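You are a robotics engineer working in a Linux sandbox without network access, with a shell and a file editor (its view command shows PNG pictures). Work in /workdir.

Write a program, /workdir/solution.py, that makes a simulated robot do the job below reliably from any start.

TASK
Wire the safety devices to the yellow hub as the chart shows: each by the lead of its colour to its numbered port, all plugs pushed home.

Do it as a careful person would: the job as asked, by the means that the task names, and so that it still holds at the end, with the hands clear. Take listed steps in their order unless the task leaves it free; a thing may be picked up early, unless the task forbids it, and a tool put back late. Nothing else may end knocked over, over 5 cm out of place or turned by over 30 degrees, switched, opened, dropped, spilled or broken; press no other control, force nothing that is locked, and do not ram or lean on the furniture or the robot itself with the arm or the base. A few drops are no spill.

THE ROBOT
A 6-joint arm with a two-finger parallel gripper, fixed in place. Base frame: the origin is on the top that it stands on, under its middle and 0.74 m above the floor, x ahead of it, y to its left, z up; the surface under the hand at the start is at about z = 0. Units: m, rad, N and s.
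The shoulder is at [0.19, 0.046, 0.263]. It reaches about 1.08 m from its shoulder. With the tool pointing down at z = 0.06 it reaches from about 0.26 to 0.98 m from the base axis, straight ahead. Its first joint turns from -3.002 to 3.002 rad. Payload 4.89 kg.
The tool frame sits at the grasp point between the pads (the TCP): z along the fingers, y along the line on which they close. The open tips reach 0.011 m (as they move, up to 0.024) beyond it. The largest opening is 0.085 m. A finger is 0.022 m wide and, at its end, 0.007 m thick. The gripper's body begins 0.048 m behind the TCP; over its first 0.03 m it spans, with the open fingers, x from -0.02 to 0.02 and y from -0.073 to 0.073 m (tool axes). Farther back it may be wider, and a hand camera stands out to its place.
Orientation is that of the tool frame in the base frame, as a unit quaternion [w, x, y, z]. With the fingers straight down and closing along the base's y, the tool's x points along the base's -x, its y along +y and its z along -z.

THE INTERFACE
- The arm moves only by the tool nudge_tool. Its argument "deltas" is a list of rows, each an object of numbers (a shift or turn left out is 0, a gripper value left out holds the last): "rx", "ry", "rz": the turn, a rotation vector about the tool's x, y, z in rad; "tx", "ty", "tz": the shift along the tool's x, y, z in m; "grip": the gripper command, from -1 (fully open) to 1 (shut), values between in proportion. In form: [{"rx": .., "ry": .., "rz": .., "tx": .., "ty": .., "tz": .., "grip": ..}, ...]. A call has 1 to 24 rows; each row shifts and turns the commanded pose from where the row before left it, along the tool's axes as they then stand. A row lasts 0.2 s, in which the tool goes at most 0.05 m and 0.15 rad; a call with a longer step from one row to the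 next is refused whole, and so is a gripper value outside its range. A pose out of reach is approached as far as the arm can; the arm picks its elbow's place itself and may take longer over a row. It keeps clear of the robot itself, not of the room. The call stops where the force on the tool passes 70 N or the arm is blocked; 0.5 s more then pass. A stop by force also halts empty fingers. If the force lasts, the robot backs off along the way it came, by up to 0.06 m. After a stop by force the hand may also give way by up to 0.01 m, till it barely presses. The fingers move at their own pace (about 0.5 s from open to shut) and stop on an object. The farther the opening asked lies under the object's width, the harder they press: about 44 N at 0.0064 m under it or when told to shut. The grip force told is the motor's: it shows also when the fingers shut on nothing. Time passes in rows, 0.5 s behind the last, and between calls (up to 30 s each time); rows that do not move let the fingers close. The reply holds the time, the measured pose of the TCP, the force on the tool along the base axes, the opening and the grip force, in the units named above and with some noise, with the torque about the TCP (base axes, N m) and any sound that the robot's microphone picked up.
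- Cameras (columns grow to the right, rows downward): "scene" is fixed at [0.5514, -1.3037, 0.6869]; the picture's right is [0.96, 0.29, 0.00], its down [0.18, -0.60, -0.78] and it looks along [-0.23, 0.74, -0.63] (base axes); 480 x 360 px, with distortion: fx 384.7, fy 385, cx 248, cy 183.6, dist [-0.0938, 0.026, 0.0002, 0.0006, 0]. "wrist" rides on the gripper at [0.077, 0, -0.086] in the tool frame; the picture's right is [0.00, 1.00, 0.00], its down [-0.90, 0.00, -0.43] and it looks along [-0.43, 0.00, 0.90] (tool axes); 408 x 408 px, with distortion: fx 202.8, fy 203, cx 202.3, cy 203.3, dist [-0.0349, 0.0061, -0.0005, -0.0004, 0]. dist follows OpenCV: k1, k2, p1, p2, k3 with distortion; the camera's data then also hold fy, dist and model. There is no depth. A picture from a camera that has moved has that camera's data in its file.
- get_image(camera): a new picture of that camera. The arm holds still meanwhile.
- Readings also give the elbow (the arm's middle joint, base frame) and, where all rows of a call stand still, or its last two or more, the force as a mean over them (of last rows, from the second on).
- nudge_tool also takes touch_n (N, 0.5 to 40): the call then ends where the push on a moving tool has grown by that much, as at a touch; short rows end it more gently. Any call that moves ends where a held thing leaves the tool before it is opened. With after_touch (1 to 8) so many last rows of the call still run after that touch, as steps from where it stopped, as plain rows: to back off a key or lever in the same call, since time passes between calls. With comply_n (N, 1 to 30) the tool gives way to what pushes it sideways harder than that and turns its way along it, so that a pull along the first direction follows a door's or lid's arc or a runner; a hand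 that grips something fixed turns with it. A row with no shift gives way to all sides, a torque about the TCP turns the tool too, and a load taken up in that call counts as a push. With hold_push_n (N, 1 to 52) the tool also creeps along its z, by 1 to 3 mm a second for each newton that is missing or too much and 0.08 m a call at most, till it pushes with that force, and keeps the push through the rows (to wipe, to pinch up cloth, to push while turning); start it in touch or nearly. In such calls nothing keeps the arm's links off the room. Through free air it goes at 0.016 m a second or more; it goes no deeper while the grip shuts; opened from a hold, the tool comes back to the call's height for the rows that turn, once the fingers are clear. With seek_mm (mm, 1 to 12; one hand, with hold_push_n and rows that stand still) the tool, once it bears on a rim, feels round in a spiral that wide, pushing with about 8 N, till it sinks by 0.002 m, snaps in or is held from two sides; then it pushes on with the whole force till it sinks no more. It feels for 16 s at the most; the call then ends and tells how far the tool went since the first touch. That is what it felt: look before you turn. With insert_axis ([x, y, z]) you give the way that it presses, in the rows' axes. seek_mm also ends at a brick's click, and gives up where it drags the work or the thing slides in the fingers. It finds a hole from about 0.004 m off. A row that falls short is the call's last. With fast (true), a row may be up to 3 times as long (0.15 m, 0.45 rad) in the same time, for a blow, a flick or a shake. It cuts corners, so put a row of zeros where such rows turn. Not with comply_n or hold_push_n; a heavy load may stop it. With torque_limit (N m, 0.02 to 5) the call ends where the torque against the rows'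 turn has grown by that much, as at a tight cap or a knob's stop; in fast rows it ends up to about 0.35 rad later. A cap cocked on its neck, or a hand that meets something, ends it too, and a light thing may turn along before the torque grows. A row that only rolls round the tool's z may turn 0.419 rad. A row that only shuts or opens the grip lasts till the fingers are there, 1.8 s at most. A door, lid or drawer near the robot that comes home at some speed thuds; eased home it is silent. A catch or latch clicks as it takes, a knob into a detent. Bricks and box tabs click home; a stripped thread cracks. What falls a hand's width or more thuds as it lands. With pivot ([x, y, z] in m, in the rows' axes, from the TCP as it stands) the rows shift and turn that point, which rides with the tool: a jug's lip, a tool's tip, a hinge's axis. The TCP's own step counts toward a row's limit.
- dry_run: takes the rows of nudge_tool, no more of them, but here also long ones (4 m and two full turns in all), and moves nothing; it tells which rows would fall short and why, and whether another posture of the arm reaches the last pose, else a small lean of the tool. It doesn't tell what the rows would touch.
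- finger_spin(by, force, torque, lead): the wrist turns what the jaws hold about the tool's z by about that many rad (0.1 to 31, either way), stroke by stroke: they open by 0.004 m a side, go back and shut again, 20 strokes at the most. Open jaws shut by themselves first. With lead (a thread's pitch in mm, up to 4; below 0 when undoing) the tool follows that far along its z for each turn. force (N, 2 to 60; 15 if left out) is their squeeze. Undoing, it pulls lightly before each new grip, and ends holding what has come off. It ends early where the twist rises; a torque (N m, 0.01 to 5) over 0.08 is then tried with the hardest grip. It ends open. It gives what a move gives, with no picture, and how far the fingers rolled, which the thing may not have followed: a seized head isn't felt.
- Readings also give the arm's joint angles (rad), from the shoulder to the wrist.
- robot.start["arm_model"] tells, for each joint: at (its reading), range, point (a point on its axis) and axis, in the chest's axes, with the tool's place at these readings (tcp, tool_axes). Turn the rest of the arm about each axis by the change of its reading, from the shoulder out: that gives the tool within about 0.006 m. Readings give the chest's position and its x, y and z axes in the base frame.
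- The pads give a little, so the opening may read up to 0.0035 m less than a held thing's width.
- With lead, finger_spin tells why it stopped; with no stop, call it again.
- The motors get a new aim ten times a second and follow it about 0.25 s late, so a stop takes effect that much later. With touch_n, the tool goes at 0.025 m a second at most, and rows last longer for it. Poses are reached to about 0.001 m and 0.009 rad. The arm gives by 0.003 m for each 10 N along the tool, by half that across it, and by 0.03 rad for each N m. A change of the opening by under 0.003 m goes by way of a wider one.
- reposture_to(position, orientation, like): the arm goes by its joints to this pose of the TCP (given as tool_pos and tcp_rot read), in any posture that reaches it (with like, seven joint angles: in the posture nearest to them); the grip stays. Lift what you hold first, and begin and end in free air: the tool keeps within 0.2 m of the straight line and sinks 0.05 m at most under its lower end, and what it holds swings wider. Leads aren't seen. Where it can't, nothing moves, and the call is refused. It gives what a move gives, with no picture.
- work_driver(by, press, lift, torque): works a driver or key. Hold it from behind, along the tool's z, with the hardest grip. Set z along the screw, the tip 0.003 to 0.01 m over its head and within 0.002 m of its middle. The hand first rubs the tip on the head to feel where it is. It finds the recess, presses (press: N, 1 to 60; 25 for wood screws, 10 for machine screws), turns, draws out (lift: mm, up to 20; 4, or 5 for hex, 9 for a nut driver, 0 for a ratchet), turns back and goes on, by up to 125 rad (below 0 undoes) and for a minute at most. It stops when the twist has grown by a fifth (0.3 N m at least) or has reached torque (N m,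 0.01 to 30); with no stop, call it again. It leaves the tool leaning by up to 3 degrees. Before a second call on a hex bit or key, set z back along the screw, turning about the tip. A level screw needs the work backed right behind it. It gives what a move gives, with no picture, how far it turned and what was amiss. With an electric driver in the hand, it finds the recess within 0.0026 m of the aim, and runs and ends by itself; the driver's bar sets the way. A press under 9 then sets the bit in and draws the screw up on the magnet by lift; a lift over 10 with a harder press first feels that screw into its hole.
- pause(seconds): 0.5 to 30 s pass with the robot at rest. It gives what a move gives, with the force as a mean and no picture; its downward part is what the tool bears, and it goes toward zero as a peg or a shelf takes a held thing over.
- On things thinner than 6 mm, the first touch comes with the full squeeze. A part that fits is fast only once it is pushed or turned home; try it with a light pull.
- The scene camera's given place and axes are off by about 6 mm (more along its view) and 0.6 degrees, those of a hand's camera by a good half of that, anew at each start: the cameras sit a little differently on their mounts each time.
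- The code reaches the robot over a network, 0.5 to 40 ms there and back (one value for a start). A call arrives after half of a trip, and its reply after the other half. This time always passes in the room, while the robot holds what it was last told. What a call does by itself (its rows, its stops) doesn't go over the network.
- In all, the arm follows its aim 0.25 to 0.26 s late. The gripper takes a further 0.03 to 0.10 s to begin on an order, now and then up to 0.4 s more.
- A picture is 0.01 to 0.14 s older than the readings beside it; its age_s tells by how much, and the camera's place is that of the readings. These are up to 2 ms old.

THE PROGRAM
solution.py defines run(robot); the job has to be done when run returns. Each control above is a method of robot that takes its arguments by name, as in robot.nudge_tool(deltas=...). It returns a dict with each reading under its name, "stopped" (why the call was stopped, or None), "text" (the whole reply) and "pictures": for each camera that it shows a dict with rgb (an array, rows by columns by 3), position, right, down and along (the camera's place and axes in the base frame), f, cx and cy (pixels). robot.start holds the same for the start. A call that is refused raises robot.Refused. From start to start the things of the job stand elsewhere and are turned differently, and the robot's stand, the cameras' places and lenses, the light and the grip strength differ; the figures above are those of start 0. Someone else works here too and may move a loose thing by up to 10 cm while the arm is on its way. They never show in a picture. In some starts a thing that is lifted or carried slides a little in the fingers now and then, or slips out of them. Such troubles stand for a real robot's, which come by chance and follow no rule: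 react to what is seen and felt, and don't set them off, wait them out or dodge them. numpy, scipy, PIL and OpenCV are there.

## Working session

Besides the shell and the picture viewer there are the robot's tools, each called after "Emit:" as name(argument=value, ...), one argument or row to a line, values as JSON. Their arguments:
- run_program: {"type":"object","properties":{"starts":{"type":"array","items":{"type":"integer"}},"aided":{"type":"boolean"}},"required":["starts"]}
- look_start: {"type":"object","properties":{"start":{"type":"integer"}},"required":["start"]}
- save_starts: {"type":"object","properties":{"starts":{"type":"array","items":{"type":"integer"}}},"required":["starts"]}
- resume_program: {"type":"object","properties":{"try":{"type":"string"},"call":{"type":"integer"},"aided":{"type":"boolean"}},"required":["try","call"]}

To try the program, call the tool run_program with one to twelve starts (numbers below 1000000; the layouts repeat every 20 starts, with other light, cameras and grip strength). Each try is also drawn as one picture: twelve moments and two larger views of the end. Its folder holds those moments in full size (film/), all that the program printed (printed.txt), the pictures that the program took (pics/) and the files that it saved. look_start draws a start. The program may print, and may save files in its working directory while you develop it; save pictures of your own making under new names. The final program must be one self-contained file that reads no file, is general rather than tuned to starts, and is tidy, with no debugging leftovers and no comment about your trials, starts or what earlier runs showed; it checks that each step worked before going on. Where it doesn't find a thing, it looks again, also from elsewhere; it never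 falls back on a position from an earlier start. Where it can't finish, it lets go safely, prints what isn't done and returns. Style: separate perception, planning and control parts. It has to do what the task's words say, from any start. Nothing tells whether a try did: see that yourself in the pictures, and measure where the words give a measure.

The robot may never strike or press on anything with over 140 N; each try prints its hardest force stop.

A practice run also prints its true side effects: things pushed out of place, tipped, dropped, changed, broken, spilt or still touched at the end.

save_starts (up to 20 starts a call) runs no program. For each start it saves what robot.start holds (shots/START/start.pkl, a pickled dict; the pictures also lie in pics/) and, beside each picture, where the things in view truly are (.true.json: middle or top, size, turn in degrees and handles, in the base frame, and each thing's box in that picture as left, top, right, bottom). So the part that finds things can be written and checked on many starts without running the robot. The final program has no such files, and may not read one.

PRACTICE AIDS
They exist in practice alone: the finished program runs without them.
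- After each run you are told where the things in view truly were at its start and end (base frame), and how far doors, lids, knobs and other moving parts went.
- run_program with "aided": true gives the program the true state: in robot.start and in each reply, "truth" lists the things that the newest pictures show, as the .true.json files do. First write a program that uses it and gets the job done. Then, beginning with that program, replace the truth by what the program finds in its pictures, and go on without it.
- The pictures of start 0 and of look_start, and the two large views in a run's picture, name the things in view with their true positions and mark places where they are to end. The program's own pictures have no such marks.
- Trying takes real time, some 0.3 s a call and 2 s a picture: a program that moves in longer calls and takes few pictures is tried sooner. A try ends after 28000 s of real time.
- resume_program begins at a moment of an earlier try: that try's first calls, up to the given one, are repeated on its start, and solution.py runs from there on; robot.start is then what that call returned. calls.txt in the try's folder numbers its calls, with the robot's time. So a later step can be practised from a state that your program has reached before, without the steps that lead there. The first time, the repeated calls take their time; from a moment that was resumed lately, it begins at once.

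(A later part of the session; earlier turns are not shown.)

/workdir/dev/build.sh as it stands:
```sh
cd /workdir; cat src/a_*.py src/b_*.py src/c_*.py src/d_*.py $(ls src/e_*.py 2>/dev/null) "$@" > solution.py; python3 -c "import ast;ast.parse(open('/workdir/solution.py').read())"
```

```bash
cd /workdir; cat src/d_control.py
```

```text
# ======================================================================================
# Control
# ======================================================================================


class Setback(Exception):
    """A step did not work out; the job looks again and goes on."""


class Arm:
    """Moves the tool by absolute poses and keeps the latest readings and the sounds heard."""

    def __init__(self, robot):
        self.robot = robot
        self.sounds = Counter()
        self.mount, self.camera_offsets = np.zeros(6), []
        self.note(robot.start)

    def note(self, reply, commanded=None):
        """Takes in a reply. The aim that the next rows start from is only known to the robot, so
        it is estimated from what was commanded and what is measured."""
        w, x, y, z = reply["tcp_rot"]
        self.pose = Pose(np.array(reply["tool_pos"]), Rotation.from_quat([x, y, z, w]).as_matrix())
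        self.opening, self.force, self.reply = reply["opening"], np.array(reply["wrist_force"]), reply
        for line in reply["text"].splitlines():
            if line.startswith("heard"):
                self.sounds.update(re.findall("[a-z]+", line))
        self.aim = self.pose
        if commanded is not None and not reply["stopped"]:
            self.aim = Pose((self.pose.p + commanded.p) / 2,
                            commanded.R @ turn(turn_between(commanded.R, self.pose.R) / 2))
        return reply

    def nudge(self, rows, commanded=None, **options):
        try:
            reply = self.note(self.robot.nudge_tool(deltas=rows, **options), commanded)
        except self.robot.Refused as refusal:
            raise Setback(f"a move was refused: {refusal}")
        if "left the tool" in (reply["stopped"] or ""):
            raise Setback("the plug slipped out of the fingers")
        return reply

    def send(self, poses, opening=None, **options):
        """One call through the poses, which are a row apart."""
        rows, previous = [], self.aim
        for pose in poses:
            step = np.r_[previous.to_local(pose.p), turn_between(previous.R, pose.R)]
            rows.append(dict(zip(("tx", "ty", "tz", "rx", "ry", "rz"), map(float, step))))
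            previous = pose
        if opening is not None:
            rows[0]["grip"] = float(np.clip(1 - 2 * opening / 0.085, -1, 1))
        return self.nudge(rows, previous, **options)

    def move(self, *goals, step=0.04, opening=None, **options):
        """Goes through the goals. Returns False where a touch ended the move."""
        poses, previous = [], self.aim
        for goal in goals:
            poses += poses_between(previous, goal, step, min(0.13, 0.04 + 3 * step))
            previous = goal
        poses.append(previous)
        for chunk in np.array_split(np.arange(len(poses)), -(-len(poses) // 24)):
            if chunk[0]:
                self.aim = poses[chunk[0] - 1]
            reply = self.send([poses[i] for i in chunk], opening, **options)
            opening = None
            if reply["stopped"]:
                if "touch_n" in options:
                    return False
                raise Setback(f"the arm was {reply['stopped']}")
            wanted = poses[chunk[-1]]
            if (np.linalg.norm(self.pose.p - wanted.p) > 0.015
                    or np.linalg.norm(turn_between(self.pose.R, wanted.R)) > 0.08):
                self.aim = self.pose
                raise Setback("the arm fell short of its goal")
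        return True

    def creep(self, goal, step=0.004):
        """A short, slow move that ends at a touch. Returns whether it got through untouched."""
        self.aim = self.pose
        return self.move(goal, step=step, touch_n=4) and np.linalg.norm(self.force) < 3.5

    def feel_way(self, routes):
        """Takes the first route on which nothing catches. Returns False, from the start, if there is none."""
        for route in routes:
            passed = [self.aim]
            for pose in route:
                if not self.move(pose, step=0.015, touch_n=3.5):
                    log("caught", len(passed), self.force, self.reply["torque"])
                    break
                passed.append(pose)
            else:
                return True
            self.move(*passed[::-1], step=0.02)
        return False

    def grip(self, opening):
        self.send([self.aim], opening)

    def press_down(self, force, seek_mm=None):
        """Pushes straight down; with `seek_mm` it first feels for the socket."""
        options = {"seek_mm": seek_mm} if seek_mm else {}
        self.nudge([{"tx": 0.0}] * (3 if seek_mm else 6), hold_push_n=force,
                   insert_axis=(self.pose.R.T @ -UP).tolist(), **options)

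    def press_and_ease(self, force):
        """Pushes down and eases off again, so that the hand won't drop when the fingers open."""
        self.press_down(force)
        lowest = self.pose.p[2]
        self.press_down(2)
        log("ease", round((self.pose.p[2] - lowest) * 1000, 1), self.force)

    def picture(self, camera="wrist"):
        """A new view. The hand camera's place is tied to the tool's reading, which moves go by."""
        view = View(self.robot.get_image(camera=camera)["pictures"][camera])
        if camera == "wrist":
            self.camera_offsets.append(self.pose.to_base(CAMERA_MOUNT) - view.eye.p)
            view.eye = remounted(view.eye.shifted(np.median(self.camera_offsets, 0)), self.mount)
        return view


AJAR = 0.024
CARRY_HEIGHT = 0.13
SIDE_PITCH, TOP_PITCH = rad(70), rad(10)
# Strokes of the pin that push cables off a socket and over an edge: from and to, forwards and aside.
DEVICE_STROKES = 0.001 * np.array([[[-5, 0, 0], [38, 0, 0]], [[2, -17, 0], [2, 34, 0]]])
PORT_STROKES = 0.001 * np.array([[[15, 0, 0], [-20, 0, 0]], [[0, -12, 0], [0, 12, 0]]])


class Fitter:
    """The moves of the work: going about, picking up, putting down, plugging in and pulling out."""

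    def __init__(self, arm, bench):
        self.arm, self.bench = arm, bench
        self.held = None
        self.taken_at = None
        self.own_pops = 0
        self.unsettled = False

    # ---- Going about

    def shape(self, opening=0.0):
        hand = hand_spheres(max(self.arm.opening, opening))
        return hand if self.held is None else np.vstack([hand, plug_spheres(self.held)])

    def travel(self, goal, *then, opening=None, anchor=None):
        for _ in range(2):
            way = self.bench.planner().way(self.arm.aim, goal, self.shape(opening or 0), anchor)
            if way is not None:
                return self.arm.move(*way, *then, opening=opening, step=0.04 if self.held is None else 0.03)
            self.lift()
        raise Setback("no free way for the arm")

    def views_from(self, poses):
        views = []
        for pose in sorted(poses, key=lambda pose: np.linalg.norm(pose.p - self.arm.pose.p)):
            self.travel(pose)
            views.append(self.arm.picture())
        return views

    def lift(self):
        """Takes the hand up, as near to the carrying height as the arm gets."""
        planner, hand, start = self.bench.planner(), self.shape(), self.arm.aim.backed(0.03)
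        radius = np.hypot(*(start.p - SHOULDER)[:2])
        inward = unit((start.p - SHOULDER) * [1, 1, 0]) * np.sign(0.6 - radius)
        for part, shift in itertools.product((1, 0.6, 0.3), (0, 0.04, 0.08)):
            top = start.shifted(part * max(CARRY_HEIGHT - start.p[2], 0) * UP + shift * inward)
            if planner.clearance(top, hand) > 0.01 and planner.is_free(start, top, hand, 0.01):
                return self.arm.move(start, top, step=0.025)
        return self.arm.move(start, step=0.02)

    def leave_devices(self):
        routes = ways_out(self.bench.planner(), self.shape(), self.arm.aim)
        if not self.arm.feel_way(routes):
            log("forced")
            self.arm.move(*routes[-1], step=0.015)

    def let_go(self):
        """Opens the fingers and takes the hand away."""
        arm, bench = self.arm, self.bench
        self.held = None
        if arm.opening < AJAR - 0.003:
            arm.grip(AJAR)
        socket = np.argmin(np.linalg.norm(bench.place(slice(None)) - arm.pose.p, axis=1))
        if np.linalg.norm(seated_plug(bench.place(socket)).middle - arm.pose.p) > 0.04:
            self.lift()
        elif socket in DEVICE_SOCKETS:
            self.leave_devices()
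        else:
            arm.move(arm.aim.backed(next((back for back in (0.06, 0.045) if posture_for(arm.aim.backed(back))), 0.03)),
                     step=0.025)

    # ---- Picking up and putting down

    def is_holding(self):
        return 0.0115 < self.arm.opening < 0.0165

    def take(self, plug, grasp):
        """Grips the plug, which the open fingers are over, and lifts it."""
        arm = self.arm
        pose = grasp.pose.shifted((plug.middle - grasp.plug.middle) * [1, 1, 0])
        arm.move(pose.backed(0.014), step=0.02)
        for attempt in range(3):
            if arm.creep(pose):
                break
            log("touched", arm.pose.to_local(pose.p), arm.force)
            if attempt == 2 or arm.pose.to_local(pose.p)[2] < max(grasp.margin - 0.003, 0.001):
                arm.move(arm.pose.backed(0.0012), step=0.004)
                break
            pose = pose.shifted(pose.to_local(plug.middle)[1] * pose.R[:, 1])
            self.rake(pose, grasp.opening if attempt else None)
        log_grasp(self, grasp, pose)
        if arm.pose.to_local(pose.p)[2] > grasp.margin - 0.0005:
            raise Setback("the fingers did not get around the plug")
        arm.grip(0)
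        on_cable = np.linalg.norm(arm.pose.to_base([0, 0, FINGER_END]) - plug.tip) > 0.05
        if not (self.is_holding() or on_cable and 0.002 < arm.opening < 0.0165):
            raise Setback(f"the grip failed {arm.opening}")
        self.held, self.taken_at = in_hand(plug, arm.pose), arm.pose
        self.lift()
        if not (self.is_holding() or on_cable):
            raise Setback(f"the plug did not come up with the fingers {arm.opening}")

    def rake(self, pose, opening):
        """Where a finger has landed on something beside the plug: opens on it, if an opening is given, to
        roll it away, and gets ready to come down again close to the plug."""
        arm = self.arm
        log("rake")
        if opening is not None:
            arm.move(arm.pose.backed(-0.001), step=0.004)
            arm.grip(opening + 0.01)
        arm.move(pose.backed(0.018), step=0.008)
        arm.grip(0.018)

    def put_down(self, lead, views=()):
        arm, bench = self.arm, self.bench
        pose = resting_pose(bench.planner(), arm.pose, self.held, self.shape(), bench.anchor(lead), views)
        if pose is None:
            raise Setback("no place to put the plug down")
        self.travel(pose.shifted(0.06 * UP), pose.shifted(0.015 * UP), anchor=bench.anchor(lead))
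        arm.creep(pose)
        bench.last_seen[lead] = arm.pose.to_base(self.held.middle)
        log("put down", bench.board.to_local(bench.last_seen[lead]))
        self.let_go()

    def put_back(self, lead):
        """Returns what the fingers have caught in place of a plug to where they took it."""
        self.held = None
        self.travel(self.taken_at.backed(0.05), anchor=self.bench.anchor(lead))
        self.arm.creep(self.taken_at.backed(0.012), step=0.008)
        self.let_go()

    # ---- Plugging in and pulling out

    def plug_in(self, lead, socket):
        """Inserts the held plug, which is over the socket; the open fingers stay around it."""
        arm, bench = self.arm, self.bench
        self.unsettled, snaps = True, arm.sounds["snap"]
        for attempt, seek in enumerate((4, 6, 9)):
            pose = upright_over(bench.place(socket), self.held, bench.back)
            arm.move(pose.shifted(0.012 * UP), step=0.015)
            if not self.is_holding():
                raise Setback("the plug is no longer between the fingers")
            log_held(self)
            if self.held.axis[2] < 0.75 and has_turned(arm.picture(), arm.pose, self.held, lead.colour):
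                raise Setback("the plug has turned between the fingers")
            if attempt:
                self.sweep(socket, pose, -1 if attempt == 2 else 1)
            arm.press_down(20, seek)
            log_push(self, pose, arm.sounds["snap"] > snaps)
            if arm.sounds["snap"] > snaps or pose.p[2] - arm.pose.p[2] > 0.005:
                arm.press_and_ease(28)
                log("firm", round((arm.pose.p[2] - pose.p[2]) * 1000, 1), arm.sounds["snap"] > snaps)
                if arm.sounds["snap"] == snaps:
                    self.press_anew(socket)
            if arm.sounds["snap"] > snaps:
                bench.seated[socket] = lead
                self.held, self.unsettled = None, False
                return arm.grip(AJAR)
            arm.move(arm.aim.shifted(0.018 * UP), step=0.006)
        raise Setback("the plug did not go in")

    def sweep(self, socket, pose, way):
        """Strokes across the socket with the held plug's pin; `pose` has its tip on the socket."""
        arm = self.arm
        log("sweep")
        strokes = (PORT_STROKES if socket in PORTS else DEVICE_STROKES) * [1, way * np.sign(SOCKETS[socket][1]), 1]
        for stroke in strokes[::way]:
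            start, end = (pose.shifted(self.bench.board.R @ shift + 0.002 * UP) for shift in stroke)
            arm.move(start.shifted(0.012 * UP), step=0.012)
            arm.move(start, end, step=0.006, touch_n=12)
            arm.move(arm.aim.shifted(0.012 * UP), step=0.012)
        arm.move(pose.shifted(0.012 * UP), step=0.012)

    def press_anew(self, socket):
        """Takes a fresh grip on a plug that stands partly in the socket and pushes it home."""
        arm, place = self.arm, self.bench.place(socket) + 0.003 * UP
        pitch = np.arccos(-arm.pose.R[2, 2])
        self.held = None
        arm.grip(0.02)
        arm.creep(around_seated(place, self.bench.back, pitch))
        self.grip_seated(place)
        before = arm.pose
        arm.press_down(20, 1)
        arm.press_and_ease(35)
        log("anew", round((arm.pose.p[2] - before.p[2]) * 1000, 1))

    def come_around(self, socket, height=0.0):
        """Brings the open fingers around a seated plug: at the hub from the front, else from above."""
        place = self.bench.place(socket) + height * UP
        pose = around_seated(place, self.bench.back, SIDE_PITCH if socket in PORTS else TOP_PITCH)
        self.travel(pose.backed(HOVER), opening=AJAR)
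        if not (self.arm.move(pose.backed(0.02), step=0.015, touch_n=6) and self.arm.creep(pose, step=0.005)):
            raise Setback("the fingers did not get around the seated plug")

    def grip_seated(self, place):
        self.arm.grip(0)
        if not self.is_holding():
            raise Setback("the seated plug was not gripped")
        self.held = in_hand(seated_plug(place), self.arm.pose)

    def push_home(self, socket, height):
        """Pushes down a plug that stands in the socket."""
        self.come_around(socket, height)
        self.grip_seated(self.bench.place(socket) + height * UP)
        self.held = None
        before = self.arm.pose
        self.arm.press_and_ease(30)
        log("home", socket, round(height * 1000, 1), round((self.arm.pose.p[2] - before.p[2]) * 1000, 1))
        self.let_go()

    def pull_out(self, socket):
        """Draws the seated plug that the fingers are around."""
        arm = self.arm
        self.unsettled, pops = True, arm.sounds["pop"]
        self.grip_seated(self.bench.place(socket))
        self.taken_at = arm.pose.shifted(0.03 * UP)
        arm.move(self.taken_at, step=0.005)
        if not self.is_holding():
            self.held = None
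            raise Setback("the fingers slid off the seated plug")
        self.own_pops += arm.sounds["pop"] > pops
        del self.bench.seated[socket]

    def plug_into_port(self, lead, port):
        """Carries the plug, which is held crosswise, to the port and inserts it."""
        bench = self.bench
        pose = upright_over(bench.place(port), self.held, bench.back)
        entries = [pose.shifted(ahead * bench.board.R[:, 0] + 0.05 * UP) for ahead in (0.05, 0.025, 0)]
        entry = next((entry for entry in entries if posture_for(entry) is not None), entries[-1])
        self.travel(entry, pose.shifted(0.025 * UP), anchor=bench.anchor(lead))
        self.plug_in(lead, port)

    def carry_to_device(self, lead, insist):
        """Carries the plug, which is held from above, over the lead's device. Returns whether it got there."""
        arm, bench = self.arm, self.bench
        pose = upright_over(bench.place(lead.device), self.held, bench.back)
        start = arm.aim.shifted((pose.p[2] - arm.aim.p[2]) * UP)
        routes = []
        for height, aside in ((0.05, 0), (0.1, 0), (0.07, 0.05), (0.07, -0.05)):
            middle = Pose((start.p + pose.p) / 2 + aside * bench.board.R[:, 1], pose.R)
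            routes.append([way.shifted(height * UP) for way in ([start, middle, pose] if aside else [start, pose])])
        return arm.feel_way(routes) or (insist and arm.move(*routes[0], step=0.015))

    def swing_around(self, port, pitch):
        """Swings the open fingers about the plug in the port."""
        pitches = np.linspace(np.arccos(-self.arm.pose.R[2, 2]), pitch, 5)[1:]
        self.arm.move(*[around_seated(self.bench.place(port), self.bench.back, p) for p in pitches], step=0.02)

    def move_to_device(self, lead, port):
        """Takes a grip from above on the plug in the port and moves it to the device. Where a cable holds
        the hand back, it returns the plug and comes anew."""
        self.unsettled = True
        for attempt in range(3):
            if np.linalg.norm(seated_plug(self.bench.place(port)).middle - self.arm.pose.p) > 0.035:
                self.come_around(port)
            self.swing_around(port, TOP_PITCH)
            self.pull_out(port)
            if self.carry_to_device(lead, insist=attempt == 2):
                break
            log("return to port")
            self.plug_in(lead, port)
            self.swing_around(port, SIDE_PITCH)
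            self.let_go()
        self.plug_in(lead, lead.device)
        self.let_go()

    def lay_out_again(self, lead):
        """Lifts the lead by its device plug, so that its other end comes down in front of the hub."""
        log("lay out again")
        arm, bench = self.arm, self.bench
        self.come_around(lead.device)
        self.pull_out(lead.device)
        self.leave_devices()
        spot = Pose(bench.board.to_base([0.09, 0.17 * np.sign(SOCKETS[lead.device][1]), 0]), arm.aim.R)
        top = next((spot.shifted(height * UP) for height in (0.44, 0.4, 0.36, 0.3)
                    if posture_for(spot.shifted(height * UP))), spot.shifted(0.25 * UP))
        if arm.move(top, step=0.02, touch_n=6):
            arm.move(spot.shifted(0.2 * UP), step=0.015)
            bench.last_seen[lead] = spot.p
        else:
            log("snagged")
        self.travel(upright_over(bench.place(lead.device), self.held, bench.back).shifted(0.1 * UP))
        self.plug_in(lead, lead.device)
        self.let_go()
```

```bash
cd /workdir; cat src/c_planning.py
```

```text
# ======================================================================================
# Planning
# ======================================================================================


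def hand_spheres(opening):
    """The hand as spheres (x, y, z, radius) in the tool frame."""
    half = opening / 2
    end = FINGER_END - 0.0125 * (opening / 0.085) ** 3
    finger = [[x, half + y, end, 0] for x in (-0.011, 0.011) for y in (0, 0.007)]
    finger += [[x, half + 0.0035, end - back, 0.0035]
               for x in (-0.0075, 0, 0.0075) for back in (0.004, 0.012, 0.021, 0.031)]
    links = [[half + 0.011, end - 0.041, 0.008], [half + 0.022, end - 0.051, 0.008],
             [0.75 * half + 0.034, end - 0.07, 0.009], [0.3 * half + 0.053, -0.068, 0.01]]
    finger += [[x, y, z, r] for x in (-0.007, 0.007) for y, z, r in links]
    finger += [[x, half + 0.003, end - 0.047, 0.007] for x in (-0.013, 0.013)]
    finger += [[0, 0.022, -0.066, 0.02], [-0.04, 0.009, -0.075, 0.015], [-0.04, 0.009, -0.092, 0.015]]
    body = [[0, 0, -0.1, 0.04], [0, 0, -0.13, 0.04], [0, 0, -0.17, 0.045], [0, 0, -0.21, 0.048],
            [0, 0, -0.25, 0.05], [0.082, 0, -0.095, 0.026], [0.055, 0, -0.11, 0.02]]
    return np.vstack([finger, np.array(finger) * [1, -1, 1, 1], body])


def plug_spheres(plug):
    return np.array([[*(plug.tip - back * plug.axis), radius]
                     for back, radius in ((0.003, 0.0045), (0.017, 0.007), (0.04, 0.007))])


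def moved(spheres, pose):
    return np.c_[pose.to_base(spheres[:, :3]), spheres[:, 3]]


def arm_spheres(posture):
    """The links from the upper arm to the wrist as spheres in the base frame."""
    side, elbow, root, wrist = posture.side, posture.elbow, posture.wrist_root, posture.wrist
    links = [(SHOULDER + 0.138 * side, elbow + 0.138 * side, 7, 0.06),
             (elbow, elbow + 0.138 * side, 3, 0.065), (elbow, root - WRIST_SIDE * side, 10, 0.045),
             (root - (WRIST_SIDE + 0.01) * side, root, 4, 0.047), (root, wrist, 3, 0.047)]
    return np.vstack([np.c_[np.linspace(a, b, n), np.full(n, r)] for a, b, n, r in links])


def box(frame, low, high):
    low, high = np.array(low, float), np.array(high, float)
    return frame.to_base((low + high) / 2), frame.R, (high - low) / 2


class Boxes:
    """A set of turned boxes to keep away from."""

    def __init__(self, boxes):
        self.middles, self.axes, self.halves = (np.array(part) for part in zip(*boxes))

    def distances(self, points):
        """The points' distances from each box; negative inside."""
        beyond = np.abs((points[None] - self.middles[:, None]) @ self.axes) - self.halves[:, None]
        return np.linalg.norm(np.maximum(beyond, 0), axis=2) + np.minimum(beyond.max(2), 0)

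    def gaps(self, spheres):
        """Each sphere's distance from the nearest box."""
        return self.distances(spheres[:, :3]).min(0) - spheres[:, 3]

    def near(self, spheres, reach):
        """Those of the boxes that come within reach of the spheres, and at least the nearest."""
        gaps = (self.distances(spheres[:, :3]) - spheres[:, 3]).min(1)
        keep = gaps <= max(reach, gaps.min())
        return Boxes(zip(self.middles[keep], self.axes[keep], self.halves[keep]))


def furniture(board, chart, occupied):
    """The bench and what stands on it; `occupied` are the sockets that hold a plug."""
    boxes = [box(board, [-2, -2, -1], [2, 2, 0]),
             box(board, [-0.18, -0.205, -0.1], [0.048, 0.205, 0.008]),
             box(board, [-0.0175, -0.1245, -0.1], [0.0355, 0.1245, SOCKET_Z]),
             box(board, [-0.004, -0.142, -0.1], [0.022, 0.142, 0.013]),
             box(board, [-0.177, -0.1935, -0.1], [-0.0805, 0.1935, SOCKET_Z]),
             box(board, [-0.177, -0.195, -0.1], [-0.131, 0.195, 0.087])]
    boxes += [box(level_frame(0, 0, 0), [-0.17, -0.215, 0.06], [0.155, 0.135, 0.105]),
              box(level_frame(0, 0, 0), [-0.1, -0.21, 0.1], [-0.035, -0.145, 1.2])]
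    if chart is None:
        boxes.append(box(board, [-0.6, -0.35, -0.1], [-0.24, 0.32, 0.27]))
    else:
        boxes.append(box(chart, [-CHART_WIDTH / 2, -0.2, -0.12], [CHART_WIDTH / 2, CHART_HEIGHT, 0]))
    reach = np.array([PLUG_RADIUS, PLUG_RADIUS, 0])
    boxes += [box(board, s - reach, s + reach + (PLUG_LENGTH - PIN_LENGTH) * UP) for s in occupied]
    return Boxes(boxes)


class Planner:
    """Finds ways for the arm between the obstacles."""

    def __init__(self, board, obstacles):
        self.board, self.obstacles = board, obstacles

    def clearance(self, pose, hand):
        """Least gap to an obstacle; the arm's links are held to 0.01 m more than the hand."""
        posture = posture_for(pose)
        if posture is None:
            return -1.0
        spheres = np.vstack([moved(hand, pose), arm_spheres(posture) + [0, 0, 0, 0.01]])
        return min(self.obstacles.gaps(spheres).min(), self.self_clearance(spheres[:len(hand)], posture))

    @staticmethod
    def self_clearance(hand, posture):
        """Gap between the hand and the arm's own stand, shoulder and upper arm."""
        column = np.hypot(*(hand[:, :2] - SHOULDER[:2]).T) - hand[:, 3] - 0.1
        column[hand[:, 2] > SHOULDER[2] + 0.15] = 1
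        links = arm_spheres(posture)[:17]
        apart = np.linalg.norm(hand[:, None, :3] - links[:, :3], axis=2) - hand[:, 3:] - links[:, 3]
        return min(column.min(), apart.min())

    def is_free(self, a, b, hand, margin):
        """Whether the direct way keeps the margin, or what an end that is closer has of it."""
        poses = poses_between(a, b, 0.025, 0.14)
        gap_a, gap_b = self.clearance(a, hand), self.clearance(b, hand)
        previous = posture_for(a)
        for pose in poses:
            needed = min(margin, gap_a - 0.002 + 0.3 * np.linalg.norm(pose.p - a.p),
                         gap_b - 0.002 + 0.3 * np.linalg.norm(pose.p - b.p))
            posture = posture_for(pose)
            if posture is None or self.clearance(pose, hand) < needed:
                return False
            if previous is not None and np.abs(posture.joints - previous.joints).max() > 0.6:
                return False
            previous = posture
        return True

    def among_loops(self, a, b):
        """How far the direct way goes sideways where the loops of plugged-in leads stand."""
        u, v, z = self.board.to_local(np.linspace(a.p, b.p, 12)).T
        return np.mean((u < 0.06) & (np.abs(v) < 0.22) & (z < 0.2)) * np.hypot(*(a.p - b.p)[:2])

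    def way(self, start, goal, hand, anchor=None, margin=0.015):
        """Poses to pass from start to goal, or None. `anchor` is a socket that the held lead is in."""
        nodes = [start, goal]
        for end, height, pull in itertools.product((start, goal), (0.14, 0.22, 0.3, 0.38), (0, 0.1)):
            if height > end.p[2] + 0.02:
                inward = pull * np.sign(np.hypot(*(end.p - SHOULDER)[:2]) - 0.6)
                shift = -inward * unit((end.p - SHOULDER) * [1, 1, 0]) + (height - end.p[2]) * UP
                nodes.append(end.shifted(shift))
        for v, height, yaw in itertools.product((-0.15, 0.15), (0.22, 0.34), (np.pi, np.pi / 2, -np.pi / 2)):
            nodes.append(Pose(self.board.to_base([0.08, v, height]), tool_axes(self.board.yaw + yaw, 0.1)))
        nodes = nodes[:2] + [n for n in nodes[2:] if self.clearance(n, hand) > margin
                             and (anchor is None or np.linalg.norm(n.p - anchor) < LEAD_REACH)]

        def effort(a, b):
            turning = angle_between(a.R[:, 2], b.R[:, 2]) + abs(last_joint(a) - last_joint(b))
            return 0.03 + np.hypot(np.linalg.norm(a.p - b.p), 0.2 * turning)

        queue, done = [(0.0, 0.0, [0])], set()
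        while queue:
            _, cost, route = heapq.heappop(queue)
            last = route[-1]
            if last in done or (last and not self.is_free(nodes[route[-2]], nodes[last], hand, margin)):
                continue
            if last == 1:
                return [nodes[i] for i in route[1:]]
            done.add(last)
            for i in set(range(len(nodes))) - done:
                total = cost + effort(nodes[last], nodes[i]) + 2 * self.among_loops(nodes[last], nodes[i])
                heapq.heappush(queue, (total + (i != 1) * effort(nodes[i], goal), total, route + [i]))
        return None


def looking_at(target, distance, yaw, pitch):
    """The tool pose that shows the target in the free part of the hand camera's picture."""
    axes = tool_axes(yaw, pitch)
    return Pose(target - axes @ (distance * unit([-0.17, 0, 1]) + CAMERA_MOUNT), axes)


def pair_of_views(planner, hand, target, distance):
    """Two tool poses, side by side, that show the target; none where the arm can't get there."""
    options = grid([0.15, 0.4, 0.65, 0.9, -0.15], [0, 0.5, -0.5, 1.0, -1.0, 1.6, -1.6], [0, 0.05])
    for pitch, swing, more in sorted(options, key=lambda o: abs(o[0] - 0.15) + 0.5 * abs(o[1]) + 4 * o[2]):
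        middle = looking_at(target, distance + more, planner.board.yaw + np.pi + swing, pitch)
        pair = [middle.shifted(side * 0.055 * middle.R[:, 1]) for side in (-1, 1)]
        if all(planner.clearance(pose, hand) > 0.02 for pose in pair):
            return pair
    return []


def close_views(planner, hand, grip):
    """Tool poses that show the place of a grip closely from both sides."""
    poses = []
    for side in (-1, 1):
        for sideways, back in ((0.1, 0.11), (0.07, 0.11), (0.07, 0.15), (0.04, 0.11), (0, 0.11), (0, HOVER)):
            pose = grip.backed(back).shifted(side * sideways * grip.R[:, 1])
            if planner.clearance(pose, hand) > 0.02 and pose.p[2] > 0.09:
                poses.append(pose)
                break
    return poses or [grip.backed(HOVER)]


def ways_out(planner, hand, start):
    """Routes that take the open hand off a device's plug: straight up, or first aside, out from
    under a loop that lies over it."""
    board, low = planner.board, start.backed(0.045)
    outward = np.sign(board.to_local(start.p)[1])
    routes = []
    for ahead, aside in ((0, 0), (0.03, 0.06), (0.03, -0.06), (0.13, 0.08), (0.13, -0.08), (0.16, 0)):
        corner = low.shifted(board.R @ [ahead, outward * aside, 0])
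        top = corner.backed(0.09).shifted(0.02 * board.R[:, 0])
        if not routes or (planner.clearance(top, hand) > 0.005 and planner.is_free(low, corner, hand, 0.002)):
            routes.append([low, corner, top] if routes else [top])
    return routes


# ---- Grasps --------------------------------------------------------------------------

Grasp = namedtuple("Grasp", "plug pose opening margin cost")
HOVER = 0.075
PAD_HALF = 0.011
TIP_SPHERES = hand_spheres(0)[:, 2] > FINGER_END - 0.015
# Openings, each with an offset of the plug from the middle between the fingers.
FINGER_GAPS = [(opening, side * offset) for opening, offsets in
               ((0.029, (0, 0.0035)), (0.023, (0, 0.0035)), (0.019, (0, 0.002)))
               for offset in offsets for side in ((-1, 1) if offset else (1,))]


def grasp_axes(axis, slant, roll):
    """Tool axes with the camera on the cable's side; `slant` is the fingers' angle to the plug."""
    below = turn(roll * axis) @ unit(axis * axis[2] - UP + [1e-6, 0, 0])
    z, x = axis * np.cos(slant) + below * np.sin(slant), below * np.cos(slant) - axis * np.sin(slant)
    return np.column_stack([x, cross(z, x), z])


class GraspSearch:
    """Searches the ways to grip a loose plug. Grasps for the port can go on to the hub; the others,
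    which may also be on the cable behind the plug, only serve to shift it."""

    def __init__(self, planner, views, failures, for_port):
        self.planner, self.views, self.failures, self.for_port = planner, views, failures, for_port

    def orientations(self, plug):
        """Tool axes with their costs, cheapest first."""
        slants = (85, 75, 65, 55, 45, 30, 15) + (() if self.for_port else (95, 105, 115, 125, 135))
        rolls = [side * roll for roll in (7, 14, 20, 28, 40, 60, 90, 120, 150) for side in (-1, 1)] + [0, 180]
        options = []
        for slant, roll, flip in itertools.product(slants, rolls, (1,) if self.for_port else (1, -1)):
            axes = grasp_axes(plug.axis, rad(slant), rad(roll)) * [flip, flip, 1]
            tilt = angle_between(axes[:, 2], -UP)
            if tilt < rad(65):
                options.append((abs(slant - 85) / 120 + 0.5 * tilt + 0.8 * abs(axes[2, 1]) + 0.2 * (flip < 0), axes))
        return sorted(options, key=lambda option: option[0])

    def placements(self, plug, axes):
        """All ways to put the fingers around the plug with these tool axes, cheapest first."""
        along = plug.axis @ axes
        stations = (0.032, 0.027, 0.037, 0.042) if self.for_port else (0.032, 0.02, 0.042, 0.07)
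        station, shift, overlap, which = grid(
            stations, (0, 0.004, 0.007), (0.011, 0.008, 0.006, 0.005, 0.004, 0.003, 0.002),
            range(len(FINGER_GAPS))).T
        which = which.astype(int)
        opening, offset = np.array(FINGER_GAPS)[which].T
        contact = np.column_stack([-np.sign(along[0] * along[2]) * shift, offset, FINGER_END - overlap])
        places = plug.tip - station[:, None] * plug.axis - contact @ axes.T
        margin = np.minimum(overlap, PAD_HALF - shift)
        past_contact = PAD_HALF * abs(along[0]) - contact[:, 0] * along[0] + overlap * along[2]
        hands = np.array([moved(hand_spheres(gap[0]), Pose(np.zeros(3), axes)) for gap in FINGER_GAPS])
        spheres = hands[which] + np.c_[places, np.zeros(len(places))][:, None]
        obstacles = self.planner.obstacles.near(spheres[0], 0.06)
        gaps = obstacles.gaps(spheres.reshape(-1, 4)).reshape(len(places), -1)
        tip_gap, body_gap = gaps[:, TIP_SPHERES].min(1), gaps[:, ~TIP_SPHERES].min(1)
        play = opening / 2 - np.abs(offset) - PLUG_RADIUS
        cost = (ramp(margin, 0.0045, 0.001) * 1.5 + ramp(margin, 0.008, 0) * 0.3 + 25 * shift
                + ramp(tip_gap, 0.002, 0) * 0.8 + ramp(tip_gap, 0.005, 0) * 0.2
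                + ramp(body_gap, 0.008, 0) * 0.6 + ramp(play, 0.0075, 0) ** 2 * 0.9
                + 25 * np.abs(station - GRIP_POINT))
        for failed in self.failures:
            apart = np.linalg.norm(places - failed.p, axis=1) / 0.01
            cost += 1.5 * np.exp(-apart ** 2 - np.sum(turn_between(failed.R, axes) ** 2) / 0.3 ** 2)
        fits = (tip_gap > 0.0002) & (body_gap > 0.001)
        if self.for_port:
            fits &= (margin > 0.0025) & (station - past_contact > PIN_LENGTH + 0.0025)
        chosen = np.flatnonzero(fits)
        cost = cost[chosen] + 6 * self.crowding(places[chosen], axes, opening[chosen], offset[chosen])
        return [Grasp(plug, Pose(places[i], axes), opening[i], margin[i], c)
                for c, i in sorted(zip(cost, chosen))[:3]]

    def crowding(self, places, axes, opening, offset):
        """The share of the room needed by the fingers that is taken up by leads."""
        if not len(places):
            return np.zeros(0)
        x, side, outward, back = grid(np.linspace(-0.012, 0.012, 5), (-1, 1), (0, 0.5, 1), (0.002, 0.014)).T
        inner = offset[:, None] + side * (PLUG_RADIUS + 0.0035)
        y = inner + outward * (side * (opening[:, None] / 2 + 0.008) - inner)
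        local = np.stack(np.broadcast_arrays(x, y, FINGER_END - back), -1)
        return clutter(self.views, self.planner.board, places[:, None] + local @ axes.T).mean(1)

    def best(self, plug):
        """The cheapest grasp of the plug, or None."""
        best, hand = None, hand_spheres(0.019)
        for cost, axes in self.orientations(plug):
            if best is not None and cost + 0.2 > best.cost:
                break
            rough = Pose(plug.middle - 0.02 * axes[:, 2], axes)
            if self.planner.clearance(rough, hand[~TIP_SPHERES]) < -0.025:
                continue
            for grasp in self.placements(plug, axes):
                fingers = hand_spheres(grasp.opening)
                if all(self.planner.clearance(grasp.pose.backed(back), fingers) > 0 for back in (0, 0.02, 0.045, HOVER)):
                    stretched = ramp(posture_for(grasp.pose).joints[2], 0.55, 0.25)
                    total = cost + grasp.cost + 0.4 * stretched + 5 * max(0, 0.85 - plug.quality)
                    if best is None or total < best.cost:
                        best = grasp._replace(cost=total)
                    break
        return best


def choose_grasp(planner, plugs, views, failures):
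    """The best grasp and whether it serves for the port. The plug nearer to the hub is preferred."""
    def remoteness(plug):
        return 8 * np.linalg.norm(plug.middle - planner.board.p)

    options, least = [], min(map(remoteness, plugs), default=0)
    for for_port, detour in ((True, 0.0), (False, 2.0)):
        if all(cost > detour + 0.5 for cost, _, _ in options):
            search = GraspSearch(planner, views, failures, for_port)
            options += [(grasp.cost + detour + remoteness(grasp.plug) - least, grasp, for_port)
                        for grasp in map(search.best, plugs) if grasp]
    return min(options, key=lambda option: option[0], default=(0, None, False))[1:]


def in_hand(plug, pose):
    """The plug in the tool frame once the fingers have closed on it and centred it."""
    middle, axis = pose.to_local(plug.middle), plug.axis @ pose.R
    return Plug(middle * [1, 0, 1], unit(axis * [1, 0, 1]), plug.quality)


def upright_over(place, held, yaw):
    """The tool pose that stands the held plug upright with its tip on the place."""
    axes = tool_axes(yaw, np.arctan2(-held.axis[0], held.axis[2]))
    return Pose(place - axes @ held.tip, axes)


def seated_plug(place):
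    return Plug(place + (GRIP_POINT - PIN_LENGTH) * UP, -UP, 1.0)


def around_seated(place, yaw, pitch):
    """The tool pose with the fingers around the body of a seated plug."""
    axes = tool_axes(yaw, pitch)
    depth = np.interp(pitch, rad([10, 75]), [0.012, 0.017])
    return Pose(seated_plug(place).middle - depth * axes[:, 2], axes)


def laid_down(spot, yaw, slope, held, hand):
    """The tool pose that brings the held plug just over the bench, its tip towards `yaw`."""
    side = np.sign(held.axis[0])
    axes = tool_axes(yaw + np.pi * (side < 0), side * (np.arcsin(held.axis[2]) - slope))
    pose = Pose(spot - axes @ held.middle, axes)
    spheres = moved(np.vstack([hand, plug_spheres(held)]), pose)
    return pose.shifted((spot[2] + 0.003 - np.min(spheres[:, 2] - spheres[:, 3])) * UP)


# Where a plug may be put down, in the board frame. The strip in front of the hub is near the
# bench's edge, so it only serves for a lead that is held by its other end.
SIDE_SPOTS = grid((-0.06, -0.01, 0.04), (-0.36, -0.31, -0.26, 0.26, 0.31, 0.36), [0])
FRONT_SPOTS = grid([0.095], np.r_[np.linspace(-0.2, 0.2, 9), -0.26, 0.26], [0])


def resting_pose(planner, tool, held, hand, anchor, views):
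    """A tool pose that lays the held plug where it can be gripped well for the port, or None."""
    board, search = planner.board, GraspSearch(planner, [], [], True)
    here, axis = tool.to_base(held.middle), tool.R @ held.axis
    spots = SIDE_SPOTS if anchor is None else np.vstack([SIDE_SPOTS, FRONT_SPOTS])
    options = []
    for spot, swing in itertools.product(board.to_base(spots), rad(np.arange(-90, 91, 30))):
        lying = Plug(spot + PLUG_RADIUS * UP, heading(board.yaw + swing), 1.0)
        if anchor is None or 0.15 < np.linalg.norm(spot - anchor) < LEAD_REACH - 0.07:
            room = level_frame(*spot[:2], board.yaw + swing).to_base(
                grid(np.linspace(-0.03, 0.03, 5), np.linspace(-0.025, 0.025, 9), [0.004]))
            away = axis if anchor is None else unit(spot - anchor)
            options.append((np.linalg.norm(spot - here) + 0.08 * angle_between(lying.axis, away)
                            + 0.6 * clutter(views, board, room).mean(), lying))
    for _, lying in sorted(options, key=lambda option: option[0])[:60]:
        grasp = search.best(lying)
        for slope in (0, 0.4, 0.8, 1.2) if grasp and grasp.cost < 0.7 else ():
            pose = laid_down(lying.middle - PLUG_RADIUS * UP, lying.numbers[3], slope, held, hand)
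            if min(planner.clearance(pose.shifted(height * UP), hand_spheres(0.03)) for height in (0.002, 0.06)) > 0:
                return pose
    return None


# ---- The order of the work -----------------------------------------------------------

SEARCH_SPOTS = np.array([[0.01, -0.3, 0], [0.01, 0.34, 0], [-0.03, 0, 0.02], [-0.16, -0.42, 0], [0.02, 0.5, 0],
                         [-0.2, 0.22, 0], [-0.22, -0.18, 0], [0.05, -0.5, 0]])


class Bench:
    """What is known: the frames, the leads, the sockets they are in and where their loose ends lie."""

    def __init__(self):
        self.board = self.chart = None
        self.leads = []
        self.seated = {}
        self.last_seen = {}

    @property
    def back(self):
        return self.board.yaw + np.pi

    def place(self, socket):
        return self.board.to_base(SOCKETS[socket])

    def sockets_of(self, lead):
        return [socket for socket, other in self.seated.items() if other == lead]

    def anchor(self, lead):
        """Where the cable leaves the lead's seated plug, if it has one."""
        return next((self.place(socket) + 0.045 * UP for socket in self.sockets_of(lead)), None)

    def planner(self):
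        return Planner(self.board, furniture(self.board, self.chart, SOCKETS[list(self.seated)]))

    def goals(self):
        """Each socket with its lead, half a row at a time. The devices come from the outside inwards, as
        cables fall outwards, but those whose loop will span others last; then the ports in reverse."""
        def turn_of(lead):
            device, port = SOCKETS[lead.device][1], SOCKETS[lead.port][1]
            return device * port < 0, -abs(device)

        goals = []
        for side in (1, -1):
            half = sorted((lead for lead in self.leads if side * SOCKETS[lead.device][1] > 0), key=turn_of)
            goals += [(lead.device, lead) for lead in half] + [(lead.port, lead) for lead in half[::-1]]
        return goals

    def open_goals(self):
        return [(socket, lead) for socket, lead in self.goals() if self.seated.get(socket) != lead]

    def spare_ports(self, lead):
        """The free ports in which to change grip, first the outermost on the side of the lead's device."""
        side = np.sign(SOCKETS[lead.device][1])
        return sorted((port for port in PORTS if port not in self.seated), key=lambda port: -side * SOCKETS[port][1])

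    def lies_across(self, lead, plug):
        """Whether the plug lies on the other side of the board than the lead's device."""
        return self.board.to_local(plug.middle)[1] * SOCKETS[lead.device][1] < 0

    def places_to_search(self, lead):
        """Targets and distances to look from for a loose plug, likeliest first."""
        last, anchor = self.last_seen.get(lead), self.anchor(lead)
        looks = [(spot, 0.36) for spot in self.board.to_base(SEARCH_SPOTS)
                 if anchor is None or np.linalg.norm(spot - anchor) < LEAD_REACH + 0.1]
        if last is None:
            return looks
        if anchor is not None:
            way = (last - anchor) * [1, 1, 0]
            last = last - way * max(0, 1 - 0.27 / max(np.linalg.norm(way), 0.01))
        return [(last, 0.3)] + sorted(looks, key=lambda look: np.linalg.norm(look[0] - last))
```

```bash
cd /workdir; cat src/a_geometry.py; cat dev/tail_log.py; cat dev/story.sh dev/brief.sh; sh dev/build.sh dev/tail_log.py
```

```text
"""Wire the safety devices to the yellow hub as the chart shows.

A lead lies flat, so its plugs can only be picked up crosswise, and a hand holding a plug
crosswise fits in front of the hub but not over the devices. The plug meant for a device therefore
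first goes into a free hub port, where the hand takes a new grip from above and moves it on. In each
half of the row the devices are served before the ports, so that the hand need not reach in under
the loops of finished leads.

Parts: geometry, perception, planning, control, the job. Units: m, rad, N.
"""
import heapq
import itertools
import re
from collections import Counter, defaultdict, namedtuple
from functools import cached_property

import cv2
import numpy as np
from scipy.optimize import least_squares, linear_sum_assignment
from scipy.spatial.transform import Rotation

# ======================================================================================
# Geometry
# ======================================================================================

UP = np.array([0.0, 0.0, 1.0])
rad = np.radians

# Board frame: origin on the bench under the middle of the port row, x (u) towards the bench's
# front edge, y (v) along the row towards port 6.
SOCKET_Z = 0.041
SOCKETS = np.array([[0.0, -0.1 + 0.04 * i, SOCKET_Z] for i in range(6)]
                   + [[-0.112, -0.1675 + 0.067 * i, SOCKET_Z] for i in range(6)])
PORTS, DEVICE_SOCKETS = range(6), range(6, 12)
BENCH_EDGE = 0.175

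# Plug, measured back from its tip.
PIN_LENGTH = 0.012
PLUG_LENGTH = 0.055
PLUG_RADIUS = 0.007
GRIP_POINT = 0.032
LEAD_REACH = 0.36

FINGER_END = 0.0235
CAMERA_MOUNT = np.array([0.077, 0.0, -0.086])


class Pose(namedtuple("Pose", "p R")):
    """A frame: its origin and its axes (as columns) in the base frame."""

    def to_base(self, local):
        return np.asarray(local) @ self.R.T + self.p

    def to_local(self, points):
        return (np.asarray(points) - self.p) @ self.R

    def shifted(self, shift):
        return Pose(self.p + shift, self.R)

    def backed(self, distance):
        return Pose(self.p - distance * self.R[:, 2], self.R)

    @property
    def yaw(self):
        return np.arctan2(self.R[1, 0], self.R[0, 0])


def unit(v):
    v = np.asarray(v, float)
    return v / np.linalg.norm(v, axis=-1, keepdims=True)


def cross(a, b):
    return np.array([a[1] * b[2] - a[2] * b[1], a[2] * b[0] - a[0] * b[2], a[0] * b[1] - a[1] * b[0]])


def turn(vector):
    return Rotation.from_rotvec(vector).as_matrix()


def turn_between(a, b):
    """The rotation vector, in a's axes, that takes the axes a to the axes b."""
    return Rotation.from_matrix(a.T @ b).as_rotvec()


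def angle_between(a, b):
    return np.arccos(np.clip(np.dot(a, b), -1, 1))


def heading(yaw):
    return np.array([np.cos(yaw), np.sin(yaw), 0.0])


def level_frame(x, y, yaw, z=0.0):
    return Pose(np.array([x, y, z]), turn(yaw * UP))


def tool_axes(yaw, pitch):
    """The camera's side faces `yaw`; `pitch` swings the fingers from straight down that way."""
    z = heading(yaw) * np.sin(pitch) - UP * np.cos(pitch)
    x = heading(yaw) * np.cos(pitch) + UP * np.sin(pitch)
    return np.column_stack([x, cross(z, x), z])


def grid(*axes):
    """All combinations of the axes' values, one to a row."""
    return np.stack(np.meshgrid(*axes, indexing="ij"), -1).reshape(-1, len(axes))


# The arm's links, and the joint ranges that are used (the shoulder never leans far back).
SHOULDER = np.array([0.06, 0.0, 0.263])
UPPER_ARM, FOREARM, WRIST_SIDE, WRIST_LINK, WRIST_TO_TCP = 0.425, 0.392, 0.134, 0.1, 0.242
JOINT_LOW = np.array([-2.9, -0.45, 0.25, -1.05, 0.25, -2.98])
JOINT_HIGH = np.array([2.9, 1.85, 2.75, 4.65, 2.9, 2.98])

Posture = namedtuple("Posture", "joints side elbow wrist_root wrist")


def wrist_layout(p, z):
    """First joint angle, the arm plane's normal and the wrist link's direction for a tool axis."""
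    offset = p - WRIST_TO_TCP * z - SHOULDER
    radius = max(np.hypot(offset[0], offset[1]), WRIST_SIDE)
    swing = np.arctan2(offset[1], offset[0]) - np.arcsin(WRIST_SIDE / radius)
    side = heading(swing + np.pi / 2)
    return swing, side, unit(cross(z, side))


def posture_for(pose):
    """The elbow-up posture that gives this tool pose, or None where there is none in range."""
    x, y, z = pose.R.T
    wrist = pose.p - WRIST_TO_TCP * z
    if np.hypot(*(wrist - SHOULDER)[:2]) < WRIST_SIDE + 0.05:
        return None
    swing, side, link = wrist_layout(pose.p, z)
    ahead, root = heading(swing), wrist - WRIST_LINK * link
    out, high = (root - SHOULDER) @ ahead, root[2] - SHOULDER[2]
    cosine = (out ** 2 + high ** 2 - UPPER_ARM ** 2 - FOREARM ** 2) / (2 * UPPER_ARM * FOREARM)
    if abs(cosine) > 1:
        return None
    bend = np.arccos(cosine)
    lean = np.arctan2(out, high) - np.arctan2(FOREARM * np.sin(bend), UPPER_ARM + FOREARM * cosine)
    joints = np.array([swing, lean, bend, lean + bend + np.arctan2(link[2], link @ ahead),
                       angle_between(z, side), np.arctan2(link @ y, -link @ x)])
    if (joints < JOINT_LOW).any() or (joints > JOINT_HIGH).any():
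        return None
    elbow = SHOULDER + UPPER_ARM * (ahead * np.sin(lean) + UP * np.cos(lean))
    return Posture(joints, side, elbow, root, wrist)


def last_joint(pose):
    link = wrist_layout(pose.p, pose.R[:, 2])[2]
    return np.arctan2(link @ pose.R[:, 1], -link @ pose.R[:, 0])


def poses_between(a, b, step, turn_step):
    """Poses after a and up to b: the TCP goes straight and the last joint turns evenly."""
    za, zb = a.R[:, 2], b.R[:, 2]
    roll_a, roll_b = last_joint(a), last_joint(b)

    def at(t):
        p, z = a.p + t * (b.p - a.p), unit(za + t * (zb - za))
        roll = roll_a + t * (roll_b - roll_a)
        link = wrist_layout(p, z)[2]
        x = -np.cos(roll) * link - np.sin(roll) * cross(z, link)
        return Pose(p, np.column_stack([x, cross(z, x), z]))

    count = max(1, int(np.ceil(np.linalg.norm(b.p - a.p) / step)))
    while True:
        poses = [a] + [at(i / count) for i in range(1, count)] + [b]
        widest = max(np.arccos(np.clip((np.sum(s.R * t.R) - 1) / 2, -1, 1))
                     for s, t in zip(poses, poses[1:]))
        if widest <= turn_step or count > 200:
            return poses[1:]
        count = max(count + 1, int(count * min(widest / turn_step, 4)))


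import pickle as _pk
np.set_printoptions(precision=4,suppress=True,linewidth=250,legacy='1.25')
_f=open('log.txt','a'); _S={'n':0,'truth':None,'arm':None,'calls':0,'pic':None}
def log(*a):
    arm=_S['arm']
    print('%6.1f p%d'%(arm.reply['time'] if arm else 0,_S['n']),*a,file=_f,flush=True)
_init=Arm.__init__
class _Rb:
    def __init__(self,r): self.r=r; self.start=r.start; self.Refused=r.Refused
    def nudge_tool(self,**k): return self.r.nudge_tool(**k)
    def get_image(self,camera):
        o=self.r.get_image(camera=camera); _S['n']+=1; _S['truth']=o.get('truth'); _S['pic']=o['pictures'][camera]; return o
def _init2(self,robot): _init(self,_Rb(robot))
Arm.__init__=_init2
_pic=Arm.picture
def _picture(self,camera='wrist'):
    v=_pic(self,camera); v.n=_S['n']; pic=dict(_S['pic']); pic['position']=pic['position']+(np.median(self.camera_offsets,0) if camera=='wrist' else 0)
    _S['view']=v; _pk.dump(dict(pic=pic,truth=_S['truth'],tool=tuple(self.pose),time=self.reply['time'],opening=self.opening),open('v%03d.pkl'%_S['n'],'wb'))
    return v
Arm.picture=_picture
_note=Arm.note
def _note2(self,reply,commanded=None):
    _S['arm']=self
    r=_note(self,reply,commanded)
    h=[l for l in reply['text'].splitlines() if l.startswith('heard') and l!='heard: snap']
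    st=reply['stopped'] or ''
    if h or (st and 'sank' not in st) or np.linalg.norm(reply['wrist_force'])>6 and not st: log('   *',*h,st[:80],reply['wrist_force'])
    return r
Arm.note=_note2
def _tp(colour):
    return [t for t in _S['truth'] or [] if t['name']==colour+' plug']
def log_plugs(job,lead,views,plugs,last=None):
    _pk.dump((tuple(job.bench.board),tuple(job.bench.chart),job.arm.mount),open('cal.pk','wb'))
    s=''
    for p in plugs:
        c=p.tip-0.0275*p.axis; T=[t for t in _tp(lead.colour) if np.linalg.norm(t['centre']-c)<0.02]
        s+=' | %d %d %d y%.0f s%.0f q%.2f'%(*job.bench.board.to_local(p.middle)*1000,np.degrees((p.numbers[3]-job.bench.board.yaw+np.pi)%(2*np.pi)-np.pi),np.degrees(p.numbers[4]),p.quality)
        for t in T[:1]: s+=' (e %.1f %.1f %.1f s%d)'%(*(c-t['centre'])*1000,90-t['tilt'])
    if not plugs and _tp(lead.colour): s+=' truth '+str([(job.bench.board.to_local(t['centre']).round(3),t['tilt']) for t in _tp(lead.colour)])
    log('see' if len(views)<3 else 'hov',lead.colour,s,'' if last is None else 'last %.2f'%last)
def log_grasp(job,g,pose):
    a=g.plug.axis@g.pose.R
    log('grasp %.1f s%.0f%s r%.0f m%.1f w%.0f'%(g.cost,np.degrees(np.arccos(a[2])),'f' if a[0]>0 else '',np.degrees(np.arcsin(g.pose.R[2,1])),g.margin*1000,g.opening*1000),'off',(job.arm.pose.to_local(pose.p)*1000).round(1),job.arm.force)
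def log_held(job):
    v=job.arm.picture(); a=job.arm; h=job.held; c=a.pose.to_base(h.tip-0.0275*h.axis)
    T=[t for t in _S['truth'] or [] if 'plug' in t['name'] and np.linalg.norm(t['centre']-c)<0.015]
    _S['held']=[((job.bench.board.R.T@(t['centre']-c)*1000).round(1),t['tilt']) for t in T]
    _pk.dump(tuple(h),open('held%03d.pk'%v.n,'wb'))
def log_push(job,pose,snapped):
    a=job.arm
    log('pushed','OK' if snapped else 'NO',(job.bench.board.R.T@(a.pose.p-pose.p)*1000).round(1),*[x for t in _S.get('held',[]) for x in t],a.opening,'' if snapped else [l for l in a.reply['text'].splitlines() if 'first touch' in l])
    _S['held']=[]
#!/bin/sh
# story.sh run start [from to]: steps and setbacks in one line
awk -v a=${3:-0} -v b=${4:-99999} '$1>=a && $1<=b' /workdir/runs/$1_start$2/log.txt | grep -e ' == ' -e SETBACK -e NOTF -e 'lay out' -e caught -e ' home ' -e 'put down' -e snagged -e 'pushed NO' -e ' rake' -e forced -e 'return to' -e ' sweep' -e 'seat .*True 0.[0-4]' -e 'seat .*False' | awk '{t=int($1) $2; $1="";$2=""; print t $0}' | sed -e 's/  */ /g' -e 's/SETBACK //' -e 's/the //g' -e 's/pushed NO.*/NO/' -e 's/put down.*/put/' -e 's/\(caught .\).*/\1/' -e 's/NOTFOUND.*/NOTFOUND/' -e 's/fingers did not get around plug/blocked/' -e 's/plug is not where it seemed to be/notthere/' -e 's/plug is no longer where it was seen/moved/' -e 's/arm was stopped in row .*/70N/' -e 's/== //' -e 's/plug slipped out.*/slip/' -e 's/plug has turned.*/turned/' -e 's/plug did not go in/notin/' | cut -c1-44 | awk '{k=$2 $3; if ($3 ~ /^\[/) { if (k==last) next; last=k }; print}' | tr '\n' ';'; echo
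#!/bin/sh
# brief.sh run start from to [width]
awk -v a=${3:-0} -v b=${4:-99999} '$1>=a && $1<=b' /workdir/runs/$1_start$2/log.txt | grep -v -e ' chart ' -e ' pulled ' | sed -e 's/  */ /g' -e 's/; the commanded pose is.*\[/ [/' -e 's/the tool went since the first touch://' -e 's/stopped in //' | cut -c1-${5:-130}
```

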